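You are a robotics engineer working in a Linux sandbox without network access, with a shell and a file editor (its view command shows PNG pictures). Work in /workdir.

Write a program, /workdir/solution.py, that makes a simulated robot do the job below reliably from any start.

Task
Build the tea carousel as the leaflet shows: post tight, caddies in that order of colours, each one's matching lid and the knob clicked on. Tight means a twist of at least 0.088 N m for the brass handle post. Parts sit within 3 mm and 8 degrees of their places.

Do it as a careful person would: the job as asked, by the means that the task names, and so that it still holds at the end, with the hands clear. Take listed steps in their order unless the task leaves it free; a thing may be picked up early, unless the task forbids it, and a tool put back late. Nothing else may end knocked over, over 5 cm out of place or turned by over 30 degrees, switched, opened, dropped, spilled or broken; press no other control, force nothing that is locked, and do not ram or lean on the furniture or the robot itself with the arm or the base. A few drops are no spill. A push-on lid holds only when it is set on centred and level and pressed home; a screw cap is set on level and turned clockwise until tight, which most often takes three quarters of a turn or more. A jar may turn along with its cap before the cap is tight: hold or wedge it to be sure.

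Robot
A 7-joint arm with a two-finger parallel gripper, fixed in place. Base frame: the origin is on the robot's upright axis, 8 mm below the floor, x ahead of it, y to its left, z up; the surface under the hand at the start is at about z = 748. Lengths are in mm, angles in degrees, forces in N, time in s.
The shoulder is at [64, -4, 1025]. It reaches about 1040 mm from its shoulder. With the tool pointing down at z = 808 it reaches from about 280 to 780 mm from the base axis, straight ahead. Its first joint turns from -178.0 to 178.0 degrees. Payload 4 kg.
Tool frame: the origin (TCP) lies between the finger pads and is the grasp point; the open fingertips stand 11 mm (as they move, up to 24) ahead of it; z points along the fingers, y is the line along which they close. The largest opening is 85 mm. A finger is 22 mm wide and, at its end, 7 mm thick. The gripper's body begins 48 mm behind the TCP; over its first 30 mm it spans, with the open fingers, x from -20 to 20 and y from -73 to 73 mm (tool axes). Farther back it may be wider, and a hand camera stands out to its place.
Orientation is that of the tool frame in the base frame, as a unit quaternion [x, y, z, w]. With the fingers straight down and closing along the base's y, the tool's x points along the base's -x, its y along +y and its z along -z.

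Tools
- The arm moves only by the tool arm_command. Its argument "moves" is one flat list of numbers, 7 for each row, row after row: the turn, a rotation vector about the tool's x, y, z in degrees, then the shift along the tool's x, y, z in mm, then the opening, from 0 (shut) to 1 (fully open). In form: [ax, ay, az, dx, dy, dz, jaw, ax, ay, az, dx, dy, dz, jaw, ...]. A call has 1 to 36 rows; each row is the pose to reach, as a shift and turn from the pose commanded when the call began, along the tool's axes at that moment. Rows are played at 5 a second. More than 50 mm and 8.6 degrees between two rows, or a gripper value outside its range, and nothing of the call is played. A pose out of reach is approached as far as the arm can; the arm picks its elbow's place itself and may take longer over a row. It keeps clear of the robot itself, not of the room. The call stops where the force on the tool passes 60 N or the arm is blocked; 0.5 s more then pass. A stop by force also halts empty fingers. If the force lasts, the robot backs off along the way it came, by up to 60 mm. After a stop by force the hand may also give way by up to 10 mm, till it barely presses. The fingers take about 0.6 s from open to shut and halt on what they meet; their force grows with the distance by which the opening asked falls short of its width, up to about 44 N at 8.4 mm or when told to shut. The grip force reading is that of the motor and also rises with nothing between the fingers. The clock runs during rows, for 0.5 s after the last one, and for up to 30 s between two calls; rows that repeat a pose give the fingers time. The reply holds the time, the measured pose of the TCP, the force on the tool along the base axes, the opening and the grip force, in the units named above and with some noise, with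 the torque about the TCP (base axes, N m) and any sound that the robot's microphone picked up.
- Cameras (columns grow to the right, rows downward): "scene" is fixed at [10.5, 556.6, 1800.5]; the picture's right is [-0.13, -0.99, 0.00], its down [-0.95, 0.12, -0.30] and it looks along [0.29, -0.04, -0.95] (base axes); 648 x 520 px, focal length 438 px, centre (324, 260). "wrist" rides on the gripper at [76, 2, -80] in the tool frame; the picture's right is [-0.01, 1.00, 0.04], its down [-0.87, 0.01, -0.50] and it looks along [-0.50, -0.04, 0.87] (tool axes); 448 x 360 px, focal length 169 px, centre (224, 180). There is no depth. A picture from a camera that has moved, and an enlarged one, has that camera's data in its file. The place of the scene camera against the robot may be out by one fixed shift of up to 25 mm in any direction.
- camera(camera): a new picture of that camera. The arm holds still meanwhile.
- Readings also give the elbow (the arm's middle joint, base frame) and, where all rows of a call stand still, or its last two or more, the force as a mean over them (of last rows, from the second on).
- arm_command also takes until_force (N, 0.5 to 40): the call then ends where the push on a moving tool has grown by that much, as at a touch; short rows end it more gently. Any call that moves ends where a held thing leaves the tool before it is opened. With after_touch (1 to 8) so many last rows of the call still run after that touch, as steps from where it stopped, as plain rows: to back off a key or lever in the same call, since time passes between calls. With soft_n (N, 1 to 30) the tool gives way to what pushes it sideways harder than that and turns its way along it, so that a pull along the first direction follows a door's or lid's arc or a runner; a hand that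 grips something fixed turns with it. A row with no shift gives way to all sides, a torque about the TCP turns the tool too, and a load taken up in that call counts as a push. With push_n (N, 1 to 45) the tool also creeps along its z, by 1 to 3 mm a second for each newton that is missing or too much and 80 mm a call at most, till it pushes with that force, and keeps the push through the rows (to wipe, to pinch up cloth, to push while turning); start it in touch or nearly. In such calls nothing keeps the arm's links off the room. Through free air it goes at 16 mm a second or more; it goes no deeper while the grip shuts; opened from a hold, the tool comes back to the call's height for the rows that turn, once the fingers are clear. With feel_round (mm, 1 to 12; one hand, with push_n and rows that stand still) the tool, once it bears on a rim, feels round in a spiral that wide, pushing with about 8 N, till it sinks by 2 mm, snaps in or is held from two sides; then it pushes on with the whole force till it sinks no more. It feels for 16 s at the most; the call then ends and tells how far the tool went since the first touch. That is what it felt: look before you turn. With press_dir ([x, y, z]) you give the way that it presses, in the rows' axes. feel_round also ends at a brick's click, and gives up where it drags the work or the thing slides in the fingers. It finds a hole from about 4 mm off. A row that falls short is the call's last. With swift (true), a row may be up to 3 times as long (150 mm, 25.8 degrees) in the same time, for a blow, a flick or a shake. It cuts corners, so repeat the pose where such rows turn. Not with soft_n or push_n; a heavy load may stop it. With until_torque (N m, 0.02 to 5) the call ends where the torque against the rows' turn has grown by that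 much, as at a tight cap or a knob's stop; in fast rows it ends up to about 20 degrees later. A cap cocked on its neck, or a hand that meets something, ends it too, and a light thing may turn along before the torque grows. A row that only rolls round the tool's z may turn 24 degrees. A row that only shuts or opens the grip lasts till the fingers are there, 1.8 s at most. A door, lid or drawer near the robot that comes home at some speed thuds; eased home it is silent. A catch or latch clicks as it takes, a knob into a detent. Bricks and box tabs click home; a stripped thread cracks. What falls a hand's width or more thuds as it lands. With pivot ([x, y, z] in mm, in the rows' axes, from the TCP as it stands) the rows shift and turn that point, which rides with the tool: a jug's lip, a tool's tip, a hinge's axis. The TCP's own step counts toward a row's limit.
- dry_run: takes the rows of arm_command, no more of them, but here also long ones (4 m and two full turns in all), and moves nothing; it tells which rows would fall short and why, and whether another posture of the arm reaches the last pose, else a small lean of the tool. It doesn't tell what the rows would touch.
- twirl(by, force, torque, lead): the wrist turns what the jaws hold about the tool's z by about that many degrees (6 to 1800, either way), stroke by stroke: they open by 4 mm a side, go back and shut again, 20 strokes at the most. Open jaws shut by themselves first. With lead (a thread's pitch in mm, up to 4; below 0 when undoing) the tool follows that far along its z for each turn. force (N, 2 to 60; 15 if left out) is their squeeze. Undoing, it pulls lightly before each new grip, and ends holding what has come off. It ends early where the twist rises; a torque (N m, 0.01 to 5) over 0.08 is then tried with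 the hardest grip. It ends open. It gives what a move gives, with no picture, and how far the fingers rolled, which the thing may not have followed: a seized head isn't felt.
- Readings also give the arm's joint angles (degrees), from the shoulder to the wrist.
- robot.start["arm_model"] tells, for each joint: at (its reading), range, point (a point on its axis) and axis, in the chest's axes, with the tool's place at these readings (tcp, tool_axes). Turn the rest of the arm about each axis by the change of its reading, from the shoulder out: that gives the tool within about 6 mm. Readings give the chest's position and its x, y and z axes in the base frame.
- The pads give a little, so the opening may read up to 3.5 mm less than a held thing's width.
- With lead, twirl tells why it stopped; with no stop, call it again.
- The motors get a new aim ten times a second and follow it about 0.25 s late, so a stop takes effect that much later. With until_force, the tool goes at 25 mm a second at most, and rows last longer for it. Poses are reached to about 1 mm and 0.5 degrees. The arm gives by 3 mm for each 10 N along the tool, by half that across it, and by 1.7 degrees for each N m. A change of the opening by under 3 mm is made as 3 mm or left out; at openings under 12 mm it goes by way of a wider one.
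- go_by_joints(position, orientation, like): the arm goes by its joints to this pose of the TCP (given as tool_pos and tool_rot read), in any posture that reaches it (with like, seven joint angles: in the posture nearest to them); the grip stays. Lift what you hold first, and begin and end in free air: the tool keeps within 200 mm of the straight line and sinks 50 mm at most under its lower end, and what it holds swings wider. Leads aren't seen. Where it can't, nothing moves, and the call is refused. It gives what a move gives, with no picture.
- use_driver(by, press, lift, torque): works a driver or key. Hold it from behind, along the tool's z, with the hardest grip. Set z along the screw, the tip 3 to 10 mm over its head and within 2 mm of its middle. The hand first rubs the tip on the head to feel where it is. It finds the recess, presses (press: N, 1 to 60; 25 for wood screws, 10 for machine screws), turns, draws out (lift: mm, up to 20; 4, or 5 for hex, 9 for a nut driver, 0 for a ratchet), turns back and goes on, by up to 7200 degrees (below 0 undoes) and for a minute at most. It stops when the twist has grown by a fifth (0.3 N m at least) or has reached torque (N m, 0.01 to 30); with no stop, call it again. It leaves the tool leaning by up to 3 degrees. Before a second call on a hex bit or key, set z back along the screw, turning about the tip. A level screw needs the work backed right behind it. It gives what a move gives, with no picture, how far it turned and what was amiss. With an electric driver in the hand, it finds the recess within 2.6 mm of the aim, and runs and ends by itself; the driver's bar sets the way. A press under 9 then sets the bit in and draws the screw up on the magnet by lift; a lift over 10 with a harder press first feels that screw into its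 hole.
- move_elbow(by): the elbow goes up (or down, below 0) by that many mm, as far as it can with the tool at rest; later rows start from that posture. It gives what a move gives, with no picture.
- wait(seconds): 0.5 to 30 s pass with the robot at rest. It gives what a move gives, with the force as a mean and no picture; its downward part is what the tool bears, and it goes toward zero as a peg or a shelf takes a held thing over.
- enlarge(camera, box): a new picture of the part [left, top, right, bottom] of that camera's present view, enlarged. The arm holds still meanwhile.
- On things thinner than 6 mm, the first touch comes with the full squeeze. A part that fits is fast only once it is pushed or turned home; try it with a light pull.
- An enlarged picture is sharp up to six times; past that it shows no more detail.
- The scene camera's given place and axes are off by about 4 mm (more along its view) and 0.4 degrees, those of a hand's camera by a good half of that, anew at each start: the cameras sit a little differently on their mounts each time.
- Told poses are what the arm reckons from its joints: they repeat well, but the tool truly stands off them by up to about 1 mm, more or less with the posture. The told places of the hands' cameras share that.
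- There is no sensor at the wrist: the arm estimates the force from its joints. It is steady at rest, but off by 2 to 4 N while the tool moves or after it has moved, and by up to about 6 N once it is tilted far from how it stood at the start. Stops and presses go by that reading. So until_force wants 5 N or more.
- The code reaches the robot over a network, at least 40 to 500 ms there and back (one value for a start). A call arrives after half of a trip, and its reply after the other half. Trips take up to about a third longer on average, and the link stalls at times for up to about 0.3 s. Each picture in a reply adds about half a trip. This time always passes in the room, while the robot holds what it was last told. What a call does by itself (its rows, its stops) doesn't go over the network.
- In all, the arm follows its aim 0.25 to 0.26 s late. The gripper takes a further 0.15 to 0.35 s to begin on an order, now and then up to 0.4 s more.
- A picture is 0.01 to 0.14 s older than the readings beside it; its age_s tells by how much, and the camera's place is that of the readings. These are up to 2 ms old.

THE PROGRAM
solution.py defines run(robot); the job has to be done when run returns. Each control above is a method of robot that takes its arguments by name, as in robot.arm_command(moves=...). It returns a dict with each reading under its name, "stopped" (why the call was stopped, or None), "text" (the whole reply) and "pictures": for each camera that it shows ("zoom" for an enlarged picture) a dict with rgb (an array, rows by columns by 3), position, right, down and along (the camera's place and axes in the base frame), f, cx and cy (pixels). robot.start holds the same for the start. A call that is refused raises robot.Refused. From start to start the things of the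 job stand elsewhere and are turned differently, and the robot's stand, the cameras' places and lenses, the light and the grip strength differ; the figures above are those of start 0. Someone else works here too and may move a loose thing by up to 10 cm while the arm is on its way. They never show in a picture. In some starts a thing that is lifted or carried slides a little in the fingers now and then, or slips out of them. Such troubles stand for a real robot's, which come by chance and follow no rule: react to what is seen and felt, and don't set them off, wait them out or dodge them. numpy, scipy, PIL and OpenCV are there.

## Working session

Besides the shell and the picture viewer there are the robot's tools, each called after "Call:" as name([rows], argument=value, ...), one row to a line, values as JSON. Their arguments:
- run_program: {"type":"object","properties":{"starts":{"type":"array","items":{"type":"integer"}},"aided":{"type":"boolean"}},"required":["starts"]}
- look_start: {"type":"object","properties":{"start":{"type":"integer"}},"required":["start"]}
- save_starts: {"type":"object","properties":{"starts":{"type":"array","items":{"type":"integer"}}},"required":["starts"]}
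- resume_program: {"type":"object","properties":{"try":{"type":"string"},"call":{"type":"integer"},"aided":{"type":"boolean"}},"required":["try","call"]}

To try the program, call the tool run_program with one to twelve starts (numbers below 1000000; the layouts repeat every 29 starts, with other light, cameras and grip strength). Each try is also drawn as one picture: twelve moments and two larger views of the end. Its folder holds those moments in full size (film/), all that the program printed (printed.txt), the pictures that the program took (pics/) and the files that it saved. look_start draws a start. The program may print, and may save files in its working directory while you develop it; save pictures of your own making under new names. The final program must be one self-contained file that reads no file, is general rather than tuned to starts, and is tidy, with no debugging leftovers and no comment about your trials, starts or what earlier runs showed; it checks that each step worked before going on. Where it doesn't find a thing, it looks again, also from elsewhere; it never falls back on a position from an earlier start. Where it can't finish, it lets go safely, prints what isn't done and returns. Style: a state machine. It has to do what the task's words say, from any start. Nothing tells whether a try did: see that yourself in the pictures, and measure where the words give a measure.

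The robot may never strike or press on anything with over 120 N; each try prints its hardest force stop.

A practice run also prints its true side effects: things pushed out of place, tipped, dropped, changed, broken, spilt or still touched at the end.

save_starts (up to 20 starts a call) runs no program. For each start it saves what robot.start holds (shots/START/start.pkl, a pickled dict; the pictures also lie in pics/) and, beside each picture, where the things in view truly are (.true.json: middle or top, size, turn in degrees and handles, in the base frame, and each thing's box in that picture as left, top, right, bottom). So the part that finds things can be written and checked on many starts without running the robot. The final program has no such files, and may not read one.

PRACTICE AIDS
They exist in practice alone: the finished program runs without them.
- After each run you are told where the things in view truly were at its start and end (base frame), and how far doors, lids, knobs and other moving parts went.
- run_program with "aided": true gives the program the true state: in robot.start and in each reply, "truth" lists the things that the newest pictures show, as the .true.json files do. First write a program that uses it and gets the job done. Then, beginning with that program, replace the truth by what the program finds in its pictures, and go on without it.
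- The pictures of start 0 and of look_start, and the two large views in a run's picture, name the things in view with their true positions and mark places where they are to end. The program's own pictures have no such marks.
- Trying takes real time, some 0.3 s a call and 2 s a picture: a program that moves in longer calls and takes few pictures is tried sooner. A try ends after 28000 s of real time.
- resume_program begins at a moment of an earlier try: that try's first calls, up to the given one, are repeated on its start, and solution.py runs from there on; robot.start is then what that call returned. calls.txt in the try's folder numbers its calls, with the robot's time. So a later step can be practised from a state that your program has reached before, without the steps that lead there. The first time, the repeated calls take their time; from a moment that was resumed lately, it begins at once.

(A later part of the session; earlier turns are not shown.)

```bash
cd /workdir && tmp/say 021_start32 | grep -v "^plan" | awk '/PICK red lid/{f=1} f' | grep -v "CHOOSE" | cut -c1-135 | head -120
```

```text
PICK red lid n 504 t 1343.8 real 2213
refit 506 red lid [291.4,474.2,738.8] t0.3 q0.68 e158 d [0.7,0.1,0.4] |[-0.6,-0.8,-0.7] t0
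SETBACK PICK red lid the fingers met something beside the red lid
RECOVER red lid n 510 t 1364.5 real 2245
id 515 g0.68 t0 -> white lid [315.1,463.0,760.6] t91.0 q0.15 e-40 d 24.8 | nothing
follow 517 turntable [267.4,616.1,765.7] t0.0 q0.43 e363 d [-0.3,0.2,-0.1] spin 0.0 |[0.4,0.1,-1.2] t0
refit 518 red caddy [211.9,639.3,774.7] t0.2 q0.53 e187 d [-0.6,0.6,1.4] |[-0.0,0.4,0.4] t0
refit 519 black caddy [259.6,675.6,774.3] t0.0 q0.61 e238 d [0.1,0.6,1.0] |[-0.4,-0.4,0.1] t0
refit 520 white caddy [314.1,653.0,773.2] t0.1 q0.41 e71 d [-0.3,0.7,-0.1] |[0.1,-0.0,-1.1] t0
refit 521 blue caddy [321.9,593.3,773.3] t0.2 q0.59 e153 d [-0.4,-0.2,-0.0] |[0.8,0.4,-0.9] t0
SEARCH red lid n 521 t 1381.6 real 2272
id 536 g0.97 t0 -> red lid [341.2,436.0,739.0] t0.5 q0.66 e153 d 2.4 |[0.2,-0.1,-0.6] t0
PICK red lid n 536 t 1406.2 real 2288
refit 538 red lid [340.3,435.8,738.6] t0.0 q0.65 e146 d [-0.9,-0.1,-0.4] |[-0.7,-0.2,-0.9] t0
refit 543 red lid [340.3,435.7,763.6] t0.6 q0.61 e106 d [0.1,-0.1,0.6] |[-0.6,-0.3,0.0] t0
MOUNT red lid n 543 t 1426.9 real 2308
refit 545 red lid [212.0,639.0,848.8] t0.7 q0.53 e83 d [-0.2,0.4,0.3] |[0.1,-0.1,-0.7] t0
refit 545 red caddy [212.0,639.2,773.5] t0.2 q0.49 e117 d [-0.5,0.5,0.2] |[0.1,0.2,-0.7] t0
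CHECK red lid n 553 t 1448.2 real 2342
follow 555 turntable [267.6,616.2,765.5] t0.0 q0.47 e452 d [0.2,0.1,-0.2] spin -0.3 |[0.6,0.2,-1.4] t0
refit 556 red lid [212.6,639.8,822.6] t0.3 q0.51 e96 d [-0.3,0.7,1.5] |[-0.4,-0.2,0.0] t0
PRESS red lid n 556 t 1451.8 real 2349
TURN black lid n 556 t 1451.8 real 2349
follow 563 turntable [268.4,614.8,766.0] t0.0 q0.47 e448 d [0.8,-1.4,0.5] spin -5.4 |[0.4,-0.2,-1.0] t0
PICK black lid n 563 t 1477.0 real 2403
refit 566 black lid [267.4,401.4,738.7] t0.6 q0.63 e138 d [0.2,0.2,0.5] |[-0.5,-0.5,-0.9] t0
refit 571 black lid [267.3,401.5,763.5] t0.1 q0.65 e119 d [-0.3,0.5,0.1] |[-0.7,-0.5,-1.1] t0
MOUNT black lid n 571 t 1500.3 real 2424
refit 573 black lid [210.9,633.3,849.9] t0.7 q0.48 e68 d [-0.0,0.0,0.0] |[-0.0,0.2,-0.6] t0
refit 573 black caddy [212.0,633.4,774.0] t0.2 q0.51 e128 d [0.0,0.2,0.3] |[0.1,-0.7,-0.3] t0
CHECK black lid n 580 t 1522.8 real 2456
follow 582 turntable [268.5,614.6,765.7] t0.0 q0.46 e457 d [0.1,-0.2,-0.2] spin -0.3 |[0.5,-0.4,-1.2] t0
refit 583 black lid [213.3,633.0,823.1] t0.2 q0.48 e83 d [1.1,-0.4,1.8] |[0.3,0.0,-0.5] t0
PRESS black lid n 583 t 1526.4 real 2462
follow 593 turntable [268.8,615.1,765.5] t0.0 q0.45 e427 d [0.4,0.5,-0.2] spin -0.1 |[0.8,0.1,-1.4] t0
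TURN white lid n 593 t 1548.0 real 2492
follow 600 turntable [268.8,615.2,765.8] t0.0 q0.42 e359 d [-0.1,0.1,0.3] spin -3.7 |[0.8,0.2,-1.2] t0
PICK white lid n 600 t 1571.9 real 2541
refit 602 white lid [438.7,261.0,731.1] t0.2 q0.71 e170 d [0.2,0.1,-0.1] |[-0.2,-0.0,-0.4] t0
SETBACK PICK white lid the fingers met something beside the white lid
RECOVER white lid n 605 t 1592.2 real 2562
id 610 g0.71 t0 -> white lid [438.9,261.1,731.8] t0.3 q0.69 e163 d 0.7 |[-0.0,0.1,0.3] t0
follow 613 turntable [267.6,615.0,765.8] t0.0 q0.40 e290 d [-1.2,-0.2,0.0] spin -0.0 |[-1.4,0.0,-1.1] t0
refit 614 white caddy [212.6,637.5,773.7] t0.8 q0.42 e72 d [-0.0,-0.0,0.2] |[-1.0,0.5,-0.6] t0
refit 615 blue caddy [260.2,673.7,773.0] t0.2 q0.56 e137 d [0.5,-0.1,-0.4] |[-0.8,-0.2,-1.2] t0
SEARCH white lid n 615 t 1607.3 real 2580
PICK white lid n 628 t 1627.2 real 2593
refit 630 white lid [438.8,261.0,731.2] t0.2 q0.72 e171 d [-0.2,-0.1,-0.6] |[-0.2,-0.0,-0.4] t0
SETBACK PICK white lid the fingers met something beside the white lid
RECOVER white lid n 632 t 1642.1 real 2610
id 637 g0.72 t0 -> white lid [438.6,260.9,731.4] t0.3 q0.71 e168 d 0.2 |[-0.4,-0.1,-0.2] t0
follow 640 turntable [268.7,614.8,765.5] t0.0 q0.42 e344 d [1.2,-0.2,-0.4] spin -0.1 |[-0.3,-0.2,-1.5] t0
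refit 641 white caddy [214.6,637.0,774.4] t0.2 q0.44 e124 d [0.8,-0.5,1.2] |[0.6,0.1,0.1] t0
refit 642 blue caddy [261.2,673.3,774.2] t0.1 q0.62 e252 d [0.3,-0.4,1.1] |[0.2,-0.8,-0.1] t0
SEARCH white lid n 642 t 1658.1 real 2633
PICK white lid n 654 t 1675.6 real 2644
FREE white lid n 654 t 1675.6 real 2647
PICK blue lid n 654 t 1675.6 real 2648
refit 656 blue lid [363.7,257.7,738.9] t0.2 q0.60 e130 d [0.7,-0.0,0.7] |[-0.2,-0.2,-0.7] t0
refit 661 blue lid [363.7,258.2,764.6] t0.5 q0.66 e121 d [-0.2,-0.1,0.4] |[-0.2,0.2,-1.0] t0
PUT_ASIDE blue lid n 661 t 1694.6 real 2662
id 668 g0.66 t0 -> blue lid [429.4,462.6,738.7] t0.5 q0.67 e153 d 0.7 |[-0.6,-0.4,-0.9] t0
PICK white lid n 668 t 1712.0 real 2682
refit 670 white lid [438.8,260.9,731.0] t0.2 q0.71 e169 d [0.2,-0.0,-0.4] |[-0.2,-0.1,-0.6] t0
SETBACK PICK white lid the fingers met something beside the white lid
RECOVER white lid n 672 t 1726.3 real 2698
id 677 g0.71 t0 -> white lid [439.2,261.0,731.3] t0.2 q0.70 e167 d 0.6 |[0.2,0.0,-0.3] t0
follow 680 turntable [268.5,614.9,765.3] t0.0 q0.44 e389 d [-0.2,0.0,-0.1] spin 0.1 |[-0.5,-0.1,-1.6] t0
refit 681 white caddy [214.4,637.1,774.4] t0.1 q0.44 e122 d [0.8,-0.2,1.4] |[0.3,0.2,0.1] t0
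refit 682 blue caddy [260.9,673.5,774.1] t0.2 q0.62 e251 d [0.4,-0.3,1.1] |[-0.0,-0.6,-0.2] t0
SEARCH white lid n 682 t 1741.9 real 2717
PICK white lid n 694 t 1759.5 real 2728
refit 696 white lid [438.8,261.1,731.1] t0.1 q0.71 e167 d [-0.5,0.1,-0.2] |[-0.2,0.1,-0.5] t0
refit 701 white lid [439.1,260.9,756.8] t0.3 q0.66 e120 d [0.2,0.1,0.2] |[0.1,-0.1,0.2] t0
MOUNT white lid n 701 t 1778.7 real 2744
refit 704 white lid [213.6,637.5,848.5] t0.3 q0.59 e101 d [-0.2,0.2,0.5] |[-0.4,0.5,0.9] t0
refit 704 white caddy [213.6,637.8,775.1] t0.7 q0.43 e86 d [0.0,0.4,2.1] |[-0.2,0.6,0.8] t0
CHECK white lid n 711 t 1799.6 real 2769
follow 713 turntable [268.5,614.8,765.7] t0.0 q0.41 e328 d [0.0,-0.1,0.4] spin -0.3 |[0.5,-0.2,-1.2] t0
refit 714 white lid [214.3,637.8,824.5] t0.2 q0.49 e86 d [0.5,0.2,3.2] |[-0.7,-0.2,0.9] t0
PRESS white lid n 714 t 1803.5 real 2775
follow 724 turntable [268.7,614.8,765.6] t0.0 q0.42 e344 d [0.2,0.0,-0.2] spin -0.5 |[-0.3,-0.2,-1.4] t0
TURN blue lid n 724 t 1825.2 real 2803
follow 731 turntable [268.6,615.1,765.6] t0.0 q0.44 e376 d [-0.2,0.3,0.0] spin -3.8 |[-0.4,0.1,-1.4] t0
PICK blue lid n 731 t 1850.5 real 2850
refit 733 blue lid [429.4,462.9,738.9] t0.3 q0.65 e147 d [0.0,0.4,0.2] |[-0.6,-0.0,-0.7] t0
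refit 738 blue lid [430.0,463.4,764.3] t0.4 q0.61 e110 d [0.2,-0.2,0.1] |[0.0,0.3,-0.3] t0
MOUNT blue lid n 738 t 1872.2 real 2869
refit 740 blue lid [210.3,631.8,849.5] t0.1 q0.59 e104 d [-0.4,0.2,1.0] |[-0.7,-0.2,-0.1] t0
refit 740 blue caddy [212.2,632.4,773.9] t0.3 q0.54 e122 d [0.5,0.2,0.6] |[-0.6,0.4,-0.4] t0
CHECK blue lid n 747 t 1892.3 real 2891
follow 749 turntable [268.6,615.0,765.6] t0.0 q0.45 e409 d [-0.0,-0.1,-0.0] spin -0.6 |[-0.4,-0.0,-1.4] t0
refit 750 blue lid [212.1,633.4,823.1] t0.7 q0.55 e108 d [0.2,0.6,2.0] |[0.2,0.3,0.5] t0
PRESS blue lid n 750 t 1895.7 real 2898
REVIEW None n 750 t 1895.7 real 2898
follow 752 turntable [268.4,615.1,765.7] t0.0 q0.45 e407 d [-0.1,0.1,0.1] spin -0.0 |[-0.6,0.1,-1.2] t0
refit 753 knob [268.0,615.5,876.5] t0.2 q0.55 e90 d [-0.4,0.5,0.2] |[0.1,-0.5,-0.7] t0
refit 754 green lid [256.2,672.5,822.0] t0.0 q0.57 e120 d [0.7,-0.5,0.7] |[0.2,-0.4,-0.6] t0
refit 755 yellow lid [312.3,654.7,822.2] t0.2 q0.60 e129 d [0.2,-0.5,1.0] |[-0.7,-0.3,-0.4] t0
refit 756 red lid [325.4,596.8,821.5] t0.5 q0.60 e51 d [0.3,-0.5,0.3] |[-0.6,-0.2,-1.1] t0
refit 757 FAILED black lid
refit 759 FAILED black lid
refit 761 FAILED black lid
refit 762 white lid [224.9,574.6,822.4] t0.1 q0.60 e130 d [0.2,-0.3,1.1] |[-0.1,-0.4,-0.2] t0
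refit 763 blue lid [211.8,633.8,821.3] t0.4 q0.58 e123 d [0.0,1.0,0.0] |[-0.1,0.8,-1.3] t0
RETIRE carousel n 763 t 1918.7 real 2916
REPORT carousel n 767 t 1927.7 real 2920
END real 2920
```

```bash
cd /workdir && cat > tmp/tr.py <<'EOF'
import json,sys
m=json.load(open(f'/workdir/runs/{sys.argv[1]}/meta.json')); a,b=int(sys.argv[2]),int(sys.argv[3]); last={}
for n,x in m.items():
    for t in x['truth'] or []:
        if any(k in t['name'] for k in sys.argv[4:]) and a<=int(n)<=b:
            v=(t['centre'],t.get('tilt'))
            if last.get(t['name'])!=v: print(n,t['name'],*v)
            last[t['name']]=v
EOF
python3 tmp/tr.py 021_start32 570 770 black; tmp/calls 021_start32 594 605 200; tmp/calls 021_start32 629 632 200; tmp/calls 021_start32 669 672 200;  tmp/calls 021_start32 695 699 200
```

```text
571 black tea caddy [212.0, 634.0, 803.0] 0
571 black caddy lid [268.0, 402.0, 772.0] 0
573 black caddy lid [211.0, 633.0, 858.0] 0
582 black tea caddy [213.0, 634.0, 803.0] 0
582 black caddy lid [213.0, 633.0, 831.0] 0
593 black tea caddy [213.0, 633.0, 803.0] 0
593 black caddy lid [213.0, 633.0, 830.0] 0
600 black tea caddy [228.0, 579.0, 808.0] 17
600 black caddy lid [236.0, 578.0, 833.0] 17
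724 black caddy lid [235.0, 579.0, 833.0] 17
731 black tea caddy [285.0, 563.0, 808.0] 17
731 black caddy lid [289.0, 570.0, 833.0] 17
749 black tea caddy [284.0, 563.0, 808.0] 17
749 black caddy lid [288.0, 570.0, 833.0] 17
594 m13} t 1554.0 p [218.2,672.7,902.2] F [-0.58,0.7,-1.03] Mz -0.11 w 0.0 38.6 q [75,64,-10,27,9,90,22] 
595 m3} t 1555.4 p [218.2,672.6,902.3] F [-0.36,1.02,-1.45] Mz -0.1 w 0.0 38.9 q [75,64,-10,27,9,90,22] 
596 m18,uf7.0} t 1559.8 p [217.3,672.8,832.9] F [-0.23,0.18,-1.0] Mz 0.01 w 0.0 38.3 q [74,66,-10,35,9,79,22] 
597 m31,uf14} t 1566.8 p [195.0,595.1,832.8] F [-1.41,0.51,-0.65] Mz -0.12 w 0.0 38.7 q [66,54,-24,64,21,65,76] 
598 m7} t 1569.0 p [194.3,595.0,902.9] F [-0.27,0.52,-1.46] Mz -0.07 w 0.0 38.9 q [66,50,-25,59,19,74,77] 
599 m7} t 1571.9 p [223.0,626.5,963.5] F [-0.91,1.92,-0.59] Mz -0.2 w 85.0 0.0 q [68,54,-24,39,19,90,78] 
601 m27} t 1583.9 p [438.0,260.4,833.8] F [-1.37,1.92,0.13] Mz -0.07 w 57.3 0.1 q [43,35,13,101,-11,45,-24] 
603 m20,uf7.0} t 1589.1 p [438.3,261.6,759.3] F [-1.4,1.0,0.4] Mz 0.0 w 57.3 0.0 q [41,43,10,104,-14,34,-22] ["stopped in row 19: FORCE; the commanded pose now lies on the rows line,as far along as th
604 m5,uf7.0} t 1590.6 p [438.6,262.9,759.0] F [0.4,1.8,0.5] Mz -0.1 w 57.3 0.1 q [41,43,10,104,-14,34,-22] ["stopped in row 4: FORCE; the commanded pose now lies on the rows line,as far along as the 
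605 m5,uf7.0} t 1592.2 p [438.3,262.7,758.8] F [-0.2,2.4,-0.2] Mz 0.04 w 57.3 0.5 q [41,43,10,104,-14,33,-22] ["stopped in row 4: FORCE; the commanded pose now lies on the rows line,as far along as th
629 m14} t 1635.5 p [440.2,260.9,833.7] F [-0.86,1.84,-0.68] Mz 0.03 w 57.3 0.0 q [47,36,19,101,-16,46,40] 
631 m20,uf7.0} t 1640.6 p [439.2,260.4,759.1] F [-0.1,0.0,0.9] Mz 0.09 w 57.3 0.4 q [45,44,15,104,-19,35,42] ["stopped in row 19: FORCE; the commanded pose now lies on the rows line,as far along as th
632 m5,uf7.0} t 1642.1 p [439.2,260.8,759.1] F [-0.5,0.9,0.6] Mz -0.02 w 57.3 0.4 q [45,44,15,104,-18,35,42] ["stopped in row 4: FORCE; the commanded pose now lies on the rows line,as far along as the
669 m11} t 1719.7 p [439.0,260.6,833.4] F [-1.59,0.05,0.75] Mz 0.05 w 57.3 0.0 q [50,36,24,102,-20,46,58] 
671 m20,uf7.0} t 1724.9 p [439.4,260.1,759.4] F [-1.1,1.8,1.6] Mz 0.09 w 57.3 0.0 q [47,44,19,104,-23,36,61] ["stopped in row 19: FORCE; the commanded pose now lies on the rows line,as far along as th
672 m5,uf7.0} t 1726.3 p [439.2,260.3,759.4] F [-0.6,1.0,2.0] Mz -0.02 w 57.3 0.1 q [47,44,19,104,-23,36,60] ["stopped in row 3: FORCE; the commanded pose now lies on the rows line,as far along as the
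695 m13} t 1767.7 p [438.9,261.6,833.0] F [-0.09,1.33,0.45] Mz 0.26 w 57.3 0.2 q [44,35,14,101,-11,45,126] 
697 m20,uf7.0} t 1773.0 p [438.2,260.7,755.5] F [-1.87,0.65,-0.14] Mz 0.05 w 57.3 0.1 q [42,44,12,104,-14,34,129] 
698 m3} t 1774.4 p [439.4,260.8,753.3] F [-0.49,1.29,0.41] Mz 0.29 w 57.3 0.1 q [42,44,12,104,-15,34,128] 
699 m3} t 1776.7 p [439.5,260.9,753.5] F [0.0,1.29,0.05] Mz 0.3 w 43.7 47.2 q [42,44,12,104,-15,34,128] 
```

```bash
cd /workdir && tmp/calls 021_start32 507 511 150; python3 tmp/tr.py 021_start32 500 520 "red caddy lid"; echo; tmp/say 021_start15 | awk '/MOUNT post/{f=1} /SCREW/{f=0} f' | grep -v "CHOOSE" | cut -c1-135 | head -60; echo;  tmp/say 021_start44 | awk '/PICK foot/{f=1} /PICK bearing/{f=0} f' | grep -v "CHOOSE" | cut -c1-135 | head -50
```

```text
507 m19,uf7.0} t 1359.8 p [291.7,475.1,773.5] F [0.4,0.7,0.2] Mz -0.1 w 57.3 0.3 q [58,48,-10,88,11,45,-12] ["stopped in row 16: FORCE; the commanded 
508 m6,uf7.0} t 1361.2 p [291.8,475.1,771.6] F [-1.5,1.7,-1.6] Mz -0.09 w 56.9 0.1 q [58,48,-10,88,11,45,-12] ["stopped in row 4: FORCE; the commanded
509 m6,uf7.0} t 1363.0 p [291.8,474.3,768.1] F [-0.8,2.1,-1.4] Mz 0.03 w 57.3 0.1 q [58,49,-10,88,11,44,-13] ["stopped in row 5: FORCE; the commanded 
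510 m5,uf7.0} t 1364.5 p [292.0,475.2,767.9] F [-1.4,0.6,0.8] Mz -0.11 w 57.3 0.1 q [58,49,-10,88,11,44,-13] ["stopped in row 4: FORCE; the commanded 
511 m4} t 1366.1 p [291.8,475.3,768.0] F [-1.55,0.62,0.8] Mz -0.11 w 56.9 0.0 q [58,49,-10,88,11,44,-13] 
504 red caddy lid [292.0, 475.0, 747.0] 0
515 red caddy lid [341.0, 436.0, 747.0] 0

MOUNT post n 188 t 483.3 real 845
refit 190 post [278.1,639.2,861.7] t0.5 q0.51 e94 d [0.4,-0.1,0.2] |[-0.0,0.5,1.2] t0
refit 190 turntable [277.9,640.6,780.4] t0.1 q0.48 e367 d [0.4,0.4,0.4] |[-0.1,-0.4,0.3] t0
CHECK post n 198 t 502.3 real 865
follow 200 turntable [277.4,640.2,780.2] t0.0 q0.48 e805 d [-0.1,0.1,0.2] spin 0.1 |[-0.6,-0.8,0.0] t0
refit 201 post [277.2,639.8,834.9] t0.2 q0.50 e109 d [-0.2,-0.4,5.3] |[-0.6,-0.2,1.3] t0
refit 203 post [277.4,639.9,835.3] t0.2 q0.51 e111 d [0.0,-0.3,5.7] |[-0.4,-0.1,1.7] t0
refit 205 post [277.6,639.7,835.6] t0.2 q0.53 e117 d [0.2,-0.6,6.0] |[-0.4,-0.5,2.0] t0
SETBACK CHECK post the post does not sit in its place
RECOVER post n 205 t 517.5 real 877
id 210 g0.00 t0 -> post [277.6,639.7,834.9] t0.1 q0.50 e108 d 5.4 |[-0.3,-0.4,1.3] t0
follow 212 turntable [278.0,640.8,780.8] t0.0 q0.51 e906 d [0.6,0.6,0.7] spin -0.0 |[0.0,-0.2,0.7] t0
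SEARCH post n 212 t 527.5 real 883
PICK post n 224 t 540.1 real 895
plan 1.3 (((-7.5),0),8,35)
refit 227 post [277.6,639.6,835.7] t0.2 q0.52 e112 d [-0.0,-0.1,0.8] |[-0.4,-0.5,2.1] t0
refit 232 post [277.1,639.3,860.3] t0.4 q0.52 e88 d [0.2,-0.0,-0.4] |[0.3,-0.9,1.7] t0
MOUNT post n 232 t 558.5 real 909
refit 234 post [278.1,640.7,862.7] t0.1 q0.51 e86 d [0.1,0.1,0.0] |[-0.9,-0.3,1.1] t0
refit 234 turntable [276.2,638.4,780.9] t0.1 q0.48 e343 d [-1.8,-2.4,0.0] |[0.2,0.4,0.7] t0
CHECK post n 242 t 578.4 real 932
follow 244 turntable [275.7,638.0,780.4] t0.0 q0.47 e787 d [-2.3,-2.8,-0.4] spin -0.4 |[-0.3,0.0,0.3] t0
refit 245 post [275.5,637.6,835.0] t0.1 q0.52 e114 d [-0.2,-0.4,5.3] |[-0.3,-0.4,1.4] t0
refit 247 post [275.9,637.3,835.5] t0.1 q0.50 e106 d [0.2,-0.7,5.7] |[0.0,-0.7,1.9] t0
refit 249 post [275.8,637.3,835.4] t0.2 q0.52 e115 d [0.1,-0.7,5.6] |[-0.1,-0.8,1.8] t0
SETBACK CHECK post the post does not sit in its place
RECOVER post n 249 t 594.8 real 944
id 254 g0.00 t0 -> post [275.6,637.5,835.6] t0.2 q0.52 e116 d 5.8 |[-0.3,-0.6,2.0] t0
follow 256 turntable [276.1,638.4,780.8] t0.0 q0.50 e885 d [0.4,0.4,0.4] spin 0.0 |[0.1,0.4,0.7] t0
SEARCH post n 256 t 604.9 real 950
PICK post n 268 t 617.6 real 962
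plan 1.3 (((-7.5),0),8,35)
refit 271 post [275.8,637.3,835.8] t0.2 q0.52 e114 d [0.2,-0.2,0.3] |[-0.2,-0.8,2.2] t0
refit 276 post [275.9,636.6,860.3] t0.1 q0.49 e80 d [0.0,-0.0,-0.1] |[0.0,-1.5,1.7] t0
MOUNT post n 276 t 636.5 real 980
refit 278 post [275.9,638.3,862.7] t0.3 q0.53 e94 d [-0.1,0.0,0.1] |[-0.0,-1.5,1.1] t1
refit 278 turntable [274.6,635.3,781.1] t0.0 q0.45 e323 d [-1.5,-3.1,0.2] |[-0.4,-0.7,0.9] t0
CHECK post n 286 t 656.2 real 1004
follow 288 turntable [275.2,635.9,781.2] t0.0 q0.50 e870 d [-0.9,-2.5,0.4] spin -0.4 |[0.2,-0.1,1.0] t0
refit 289 post [276.1,636.1,832.8] t0.8 q0.49 e103 d [0.8,0.2,2.2] |[1.7,0.2,-0.8] t0

PICK foot n 123 t 314.3 real 747
plan 1.5 (((-7.5),0),8,24)
refit 125 foot [286.8,666.2,751.5] t0.1 q0.62 e351 d [-0.1,-0.1,-0.3] |[-0.2,0.3,1.9] t0
SETBACK PICK foot stopped in row 4: the arm was blocked; the commanded pose is now the measured one
RECOVER foot n 130 t 329.8 real 761
id 136 g0.62 t1 -> foot [283.2,659.8,752.0] t0.0 q0.60 e443 d 0.9 |[0.2,-0.2,2.4] t0
follow 138 foot [283.0,659.7,751.4] t0.0 q0.59 e434 d [-0.2,-0.1,-0.6] spin 0.0 |[-0.0,-0.3,1.8] t0
SEARCH foot n 138 t 342.6 real 778
PICK foot n 150 t 354.5 real 790
plan 1.5 (((0.0),0),0,24)
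refit 152 foot [283.2,660.3,751.5] t0.2 q0.57 e343 d [0.2,0.6,0.1] |[0.3,0.4,1.9] t0
SETBACK PICK foot stopped in row 4: the arm was blocked; the commanded pose is now the measured one
RECOVER foot n 156 t 371.9 real 811
id 162 g0.57 t1 -> foot [282.2,655.7,752.4] t0.1 q0.57 e409 d 0.7 |[0.2,0.8,2.7] t0
follow 164 foot [282.0,655.6,752.1] t0.0 q0.57 e411 d [-0.1,-0.1,-0.3] spin -0.0 |[0.0,0.6,2.4] t0
SEARCH foot n 164 t 384.3 real 826
PICK foot n 176 t 397.4 real 838
plan 2.1 (((0.0),0),0,24)
FREE foot n 176 t 397.4 real 839
plan 3.1 (((-22.5),0),22,45)
PICK turntable n 176 t 397.4 real 839
plan 3.1 (((-22.5),0),22,45)
refit 179 turntable [151.8,806.1,749.8] t0.0 q0.56 e830 d [0.7,0.5,0.1] |[0.8,0.1,-0.4] t0
refit 184 turntable [151.7,805.8,774.1] t0.1 q0.61 e796 d [-0.3,-0.1,-0.4] |[-0.2,-0.2,-0.2] t0
PUT_ASIDE turntable n 184 t 416.2 real 854
id 191 g0.61 t0 -> turntable [132.7,807.1,749.3] t0.1 q0.55 e1118 d 0.7 |[0.7,0.1,-1.0] t0
PICK foot n 191 t 433.8 real 874
plan 1.3 (((0.0),0),0,24)
refit 193 foot [282.1,655.2,751.4] t0.2 q0.59 e366 d [0.0,-0.4,-0.7] |[0.1,0.4,1.8] t0
SETBACK PICK foot stopped in row 4: the arm was blocked; the commanded pose is now the measured one
RECOVER foot n 197 t 449.1 real 892
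id 203 g0.59 t2 -> foot [280.4,649.4,752.1] t0.1 q0.60 e444 d 0.7 |[-0.5,-0.6,2.4] t0
follow 205 foot [280.5,649.4,752.0] t0.0 q0.60 e445 d [0.1,-0.0,-0.1] spin 0.0 |[-0.5,-0.6,2.3] t0
SEARCH foot n 205 t 462.4 real 907
```

```bash
cd /workdir && tmp/calls 021_start15 193 198 250; tmp/calls 021_start15 238 241 250; tmp/calls 021_start15 281 286 250;echo; tmp/calls 021_start44 124 134 230; tmp/calls 021_start44 153 156 200; tmp/say 021_start15 | grep -A8 "PICK foot" | cut -c1-120; tmp/say 021_start10 | grep -B4 -A12 "SETBACK" | cut -c1-130
```

```text
193 m3} t 492.6 p [278.2,640.4,903.3] F [1.08,1.37,1.15] Mz 0.07 w 24.1 86.5 q [73,59,7,35,-6,85,-106] 
194 m3} t 493.9 p [277.6,640.3,901.2] F [0.47,0.8,1.49] Mz 0.1 w 24.1 87.1 q [73,60,7,35,-6,86,-106] 
195 m11,uf7.0} t 496.6 p [277.3,640.0,889.5] F [1.9,0.7,1.5] Mz 0.0 w 24.1 86.8 q [73,60,7,37,-6,84,-106] ["stopped in row 10: FORCE; the commanded pose now lies on the rows line,as far along as the tool got"]
196 m7,uf7.0} t 498.3 p [277.3,640.0,889.5] F [1.8,0.4,1.8] Mz -0.01 w 24.1 86.4 q [73,60,7,37,-6,84,-106] ["stopped in row 5: FORCE; the commanded pose now lies on the rows line,as far along as the tool got"]
197 m3} t 499.8 p [277.3,640.7,889.4] F [1.28,0.19,0.75] Mz 0.0 w 30.3 0.1 q [73,60,7,37,-6,84,-106] 
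198 m9} t 502.3 p [277.5,640.5,957.8] F [0.88,0.04,0.63] Mz -0.03 w 30.3 0.0 q [72,60,7,25,-6,96,-106] 
238 m3} t 570.2 p [275.6,638.4,911.3] F [0.89,0.52,-0.44] Mz 0.09 w 22.9 87.6 q [74,56,-2,42,8,79,-68] 
239 m11,uf7.0} t 572.8 p [275.3,637.6,899.1] F [0.7,-1.7,1.4] Mz 0.14 w 22.9 86.7 q [74,56,-2,44,8,78,-68] ["stopped in row 9: FORCE; the commanded pose now lies on the rows line,as far along as the tool got"]
240 m6,uf7.0} t 574.4 p [275.3,637.6,899.1] F [0.7,-1.8,1.6] Mz 0.14 w 22.9 87.0 q [74,56,-2,44,8,78,-68] ["stopped in row 4: FORCE; the commanded pose now lies on the rows line,as far along as the tool got"]
241 m3} t 575.9 p [276.1,638.2,899.1] F [1.22,-0.28,0.87] Mz 0.2 w 29.2 0.1 q [74,57,-2,43,9,79,-68] 
281 m3} t 646.8 p [274.3,635.6,913.9] F [0.85,2.42,1.3] Mz 0.04 w 22.9 86.8 q [60,54,-26,50,19,72,18] 
282 m3} t 648.1 p [274.9,634.6,911.9] F [0.56,2.79,-0.13] Mz -0.04 w 22.9 86.7 q [60,53,-26,52,19,71,17] 
283 m11,uf7.0} t 650.6 p [274.4,634.0,899.8] F [-0.2,1.1,1.0] Mz 0.02 w 22.9 86.3 q [59,54,-28,54,21,69,17] ["stopped in row 9: FORCE; the commanded pose now lies on the rows line,as far along as the tool got"]
284 m6,uf7.0} t 652.0 p [274.5,634.1,899.8] F [-1.3,0.1,-0.4] Mz 0.09 w 22.9 86.6 q [59,54,-28,53,21,70,17] ["stopped in row 4: FORCE; the commanded pose now lies on the rows line,as far along as the tool got"]
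285 m3} t 653.7 p [276.4,634.9,900.1] F [-0.5,0.77,-0.45] Mz 0.13 w 29.2 0.1 q [59,55,-28,52,21,70,17] 
286 m9} t 656.2 p [275.9,635.2,958.8] F [1.79,0.59,0.22] Mz 0.07 w 29.6 0.0 q [60,52,-28,45,20,79,18] 

124 m10} t 318.1 p [287.2,664.5,889.8] F [0.76,-1.01,0.46] Mz -0.01 w 24.4 0.0 q [63,60,-20,40,14,76,30] 
126 m19,uf7.0} t 322.8 p [287.0,665.2,818.5] F [0.25,-0.38,1.78] Mz 0.14 w 24.4 0.1 q [63,63,-19,46,14,66,29] 
127 m3} t 324.1 p [287.0,665.2,817.7] F [-0.16,-0.94,0.55] Mz 0.06 w 24.4 0.1 q [63,63,-19,46,14,66,29] 
128 m3} t 326.0 p [287.0,666.0,818.3] F [-0.73,-1.08,0.69] Mz 0.12 w 11.6 55.9 q [63,64,-19,45,14,67,29] 
129 m6} t 327.8 p [285.1,661.7,820.5] F [1.18,-1.39,-11.95] Mz 0.01 w 11.6 55.4 q [63,64,-20,44,14,70,30] 
130 m4} t 329.8 p [283.8,661.3,818.6] F [0.76,0.01,-12.6] Mz 0.09 w 11.6 55.1 q [63,64,-19,45,14,68,29] [stops so far: 1,stopped in row 4: the arm was blocked; the commanded pose is now the measured one]
131 m4} t 331.2 p [283.7,660.7,818.2] F [0.96,2.48,-5.97] Mz 0.15 w 11.6 55.9 q [63,64,-19,45,14,68,29] [stops so far: 1]
132 m5,uf7.0} t 332.9 p [283.7,660.5,818.1] F [0.78,2.87,-1.51] Mz 0.2 w 11.6 55.9 q [63,64,-19,45,14,68,29] [stops so far: 1]
133 m3} t 334.6 p [283.2,659.7,817.4] F [0.8,0.98,0.4] Mz 0.12 w 17.2 0.1 q [63,64,-19,44,14,70,30] [stops so far: 1]
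134 m9} t 337.1 p [284.9,659.6,882.6] F [0.13,-1.26,-0.41] Mz -0.17 w 17.2 0.0 q [64,61,-20,38,13,78,30] [stops so far: 1]
153 m18,uf7.0} t 366.5 p [283.2,660.5,818.3] F [1.53,-0.63,2.22] Mz 0.15 w 24.8 0.0 q [74,67,12,34,-11,79,-52] [stops so far: 1]
154 m3} t 368.1 p [283.2,660.5,818.7] F [1.53,-0.99,2.53] Mz 0.08 w 11.6 55.6 q [74,68,12,33,-11,80,-53] [stops so far: 1]
155 m6} t 370.0 p [282.4,655.5,820.4] F [0.7,1.11,-9.26] Mz 0.02 w 11.6 56.0 q [74,68,12,32,-11,83,-53] [stops so far: 1]
156 m4} t 371.9 p [282.3,656.1,819.4] F [-0.46,0.63,-10.02] Mz -0.04 w 11.6 55.4 q [74,68,11,32,-11,82,-53] [stops so far: 2,stopped in row 4: the arm was blocked; the commanded pose is now the measur
PICK foot n 115 t 287.8 real 591
plan 1.5 (((-7.5),0),8,25)
refit 117 foot [286.6,666.2,752.8] t0.2 q0.60 e326 d [-0.1,-0.2,-0.3] |[-0.2,0.3,3.5] t0
refit 122 foot [286.3,666.2,777.9] t1.1 q0.50 e164 d [-0.0,0.0,0.1] |[1.1,-0.6,3.5] t0
PUT_ASIDE foot n 122 t 305.5 real 618
id 129 g0.50 t0 -> foot [276.8,639.6,753.1] t0.2 q0.54 e364 d 0.6 |[-1.0,-0.4,3.8] t0
CHOOSE foot n 129 t 328.1 real 639
PICK bearing n 129 t 328.1 real 639
plan 4.7 (((-7.5),2),8,69)
refit 442 red lid [522.3,564.7,778.6] t20.1 q0.63 e102 d [0.3,-0.2,-0.9] |[0.1,-0.6,-1.6] t18
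MOUNT red lid n 442 t 1045.0 real 1703
refit 445 red lid [262.9,614.7,865.7] t2.0 q0.57 e88 d [0.5,0.1,0.8] |[0.6,-0.4,-0.1] t2
refit 445 FAILED red caddy
SETBACK MOUNT red lid the red caddy is not where it was expected
RECOVER red lid n 445 t 1051.5 real 1710
id 454 g0.57 t0 -> red lid [516.2,426.2,756.0] t0.5 q0.61 e136 d 0.9 |[0.1,0.2,-0.8] t0
follow 456 turntable [317.2,594.7,782.6] t0.0 q0.44 e420 d [0.3,0.0,-0.1] spin 0.0 |[0.2,-0.3,-0.8] t0
refit 457 red caddy [263.0,615.3,790.5] t0.2 q0.61 e244 d [0.3,0.4,0.4] |[-0.1,-0.6,-0.4] t0
refit 458 yellow caddy [307.8,652.9,790.2] t0.2 q0.58 e217 d [0.3,0.9,0.1] |[0.7,-0.0,-0.6] t0
refit 459 blue caddy [362.4,632.3,790.5] t0.3 q0.58 e96 d [0.4,0.5,0.4] |[0.3,-0.6,-0.4] t0
refit 460 black caddy [372.3,575.0,790.5] t0.4 q0.62 e238 d [0.5,0.6,0.4] |[0.2,0.1,-0.3] t0
refit 461 white caddy [327.2,537.8,791.0] t0.2 q0.52 e183 d [0.2,0.5,0.9] |[0.2,-0.1,0.1] t0
refit 462 green caddy [272.6,558.0,790.9] t0.3 q0.65 e268 d [0.2,0.4,0.8] |[0.5,0.0,0.1] t0
SEARCH red lid n 462 t 1078.9 real 1748
CHOOSE red lid n 474 t 1092.0 real 1759
PICK red lid n 474 t 1092.0 real 1759
```

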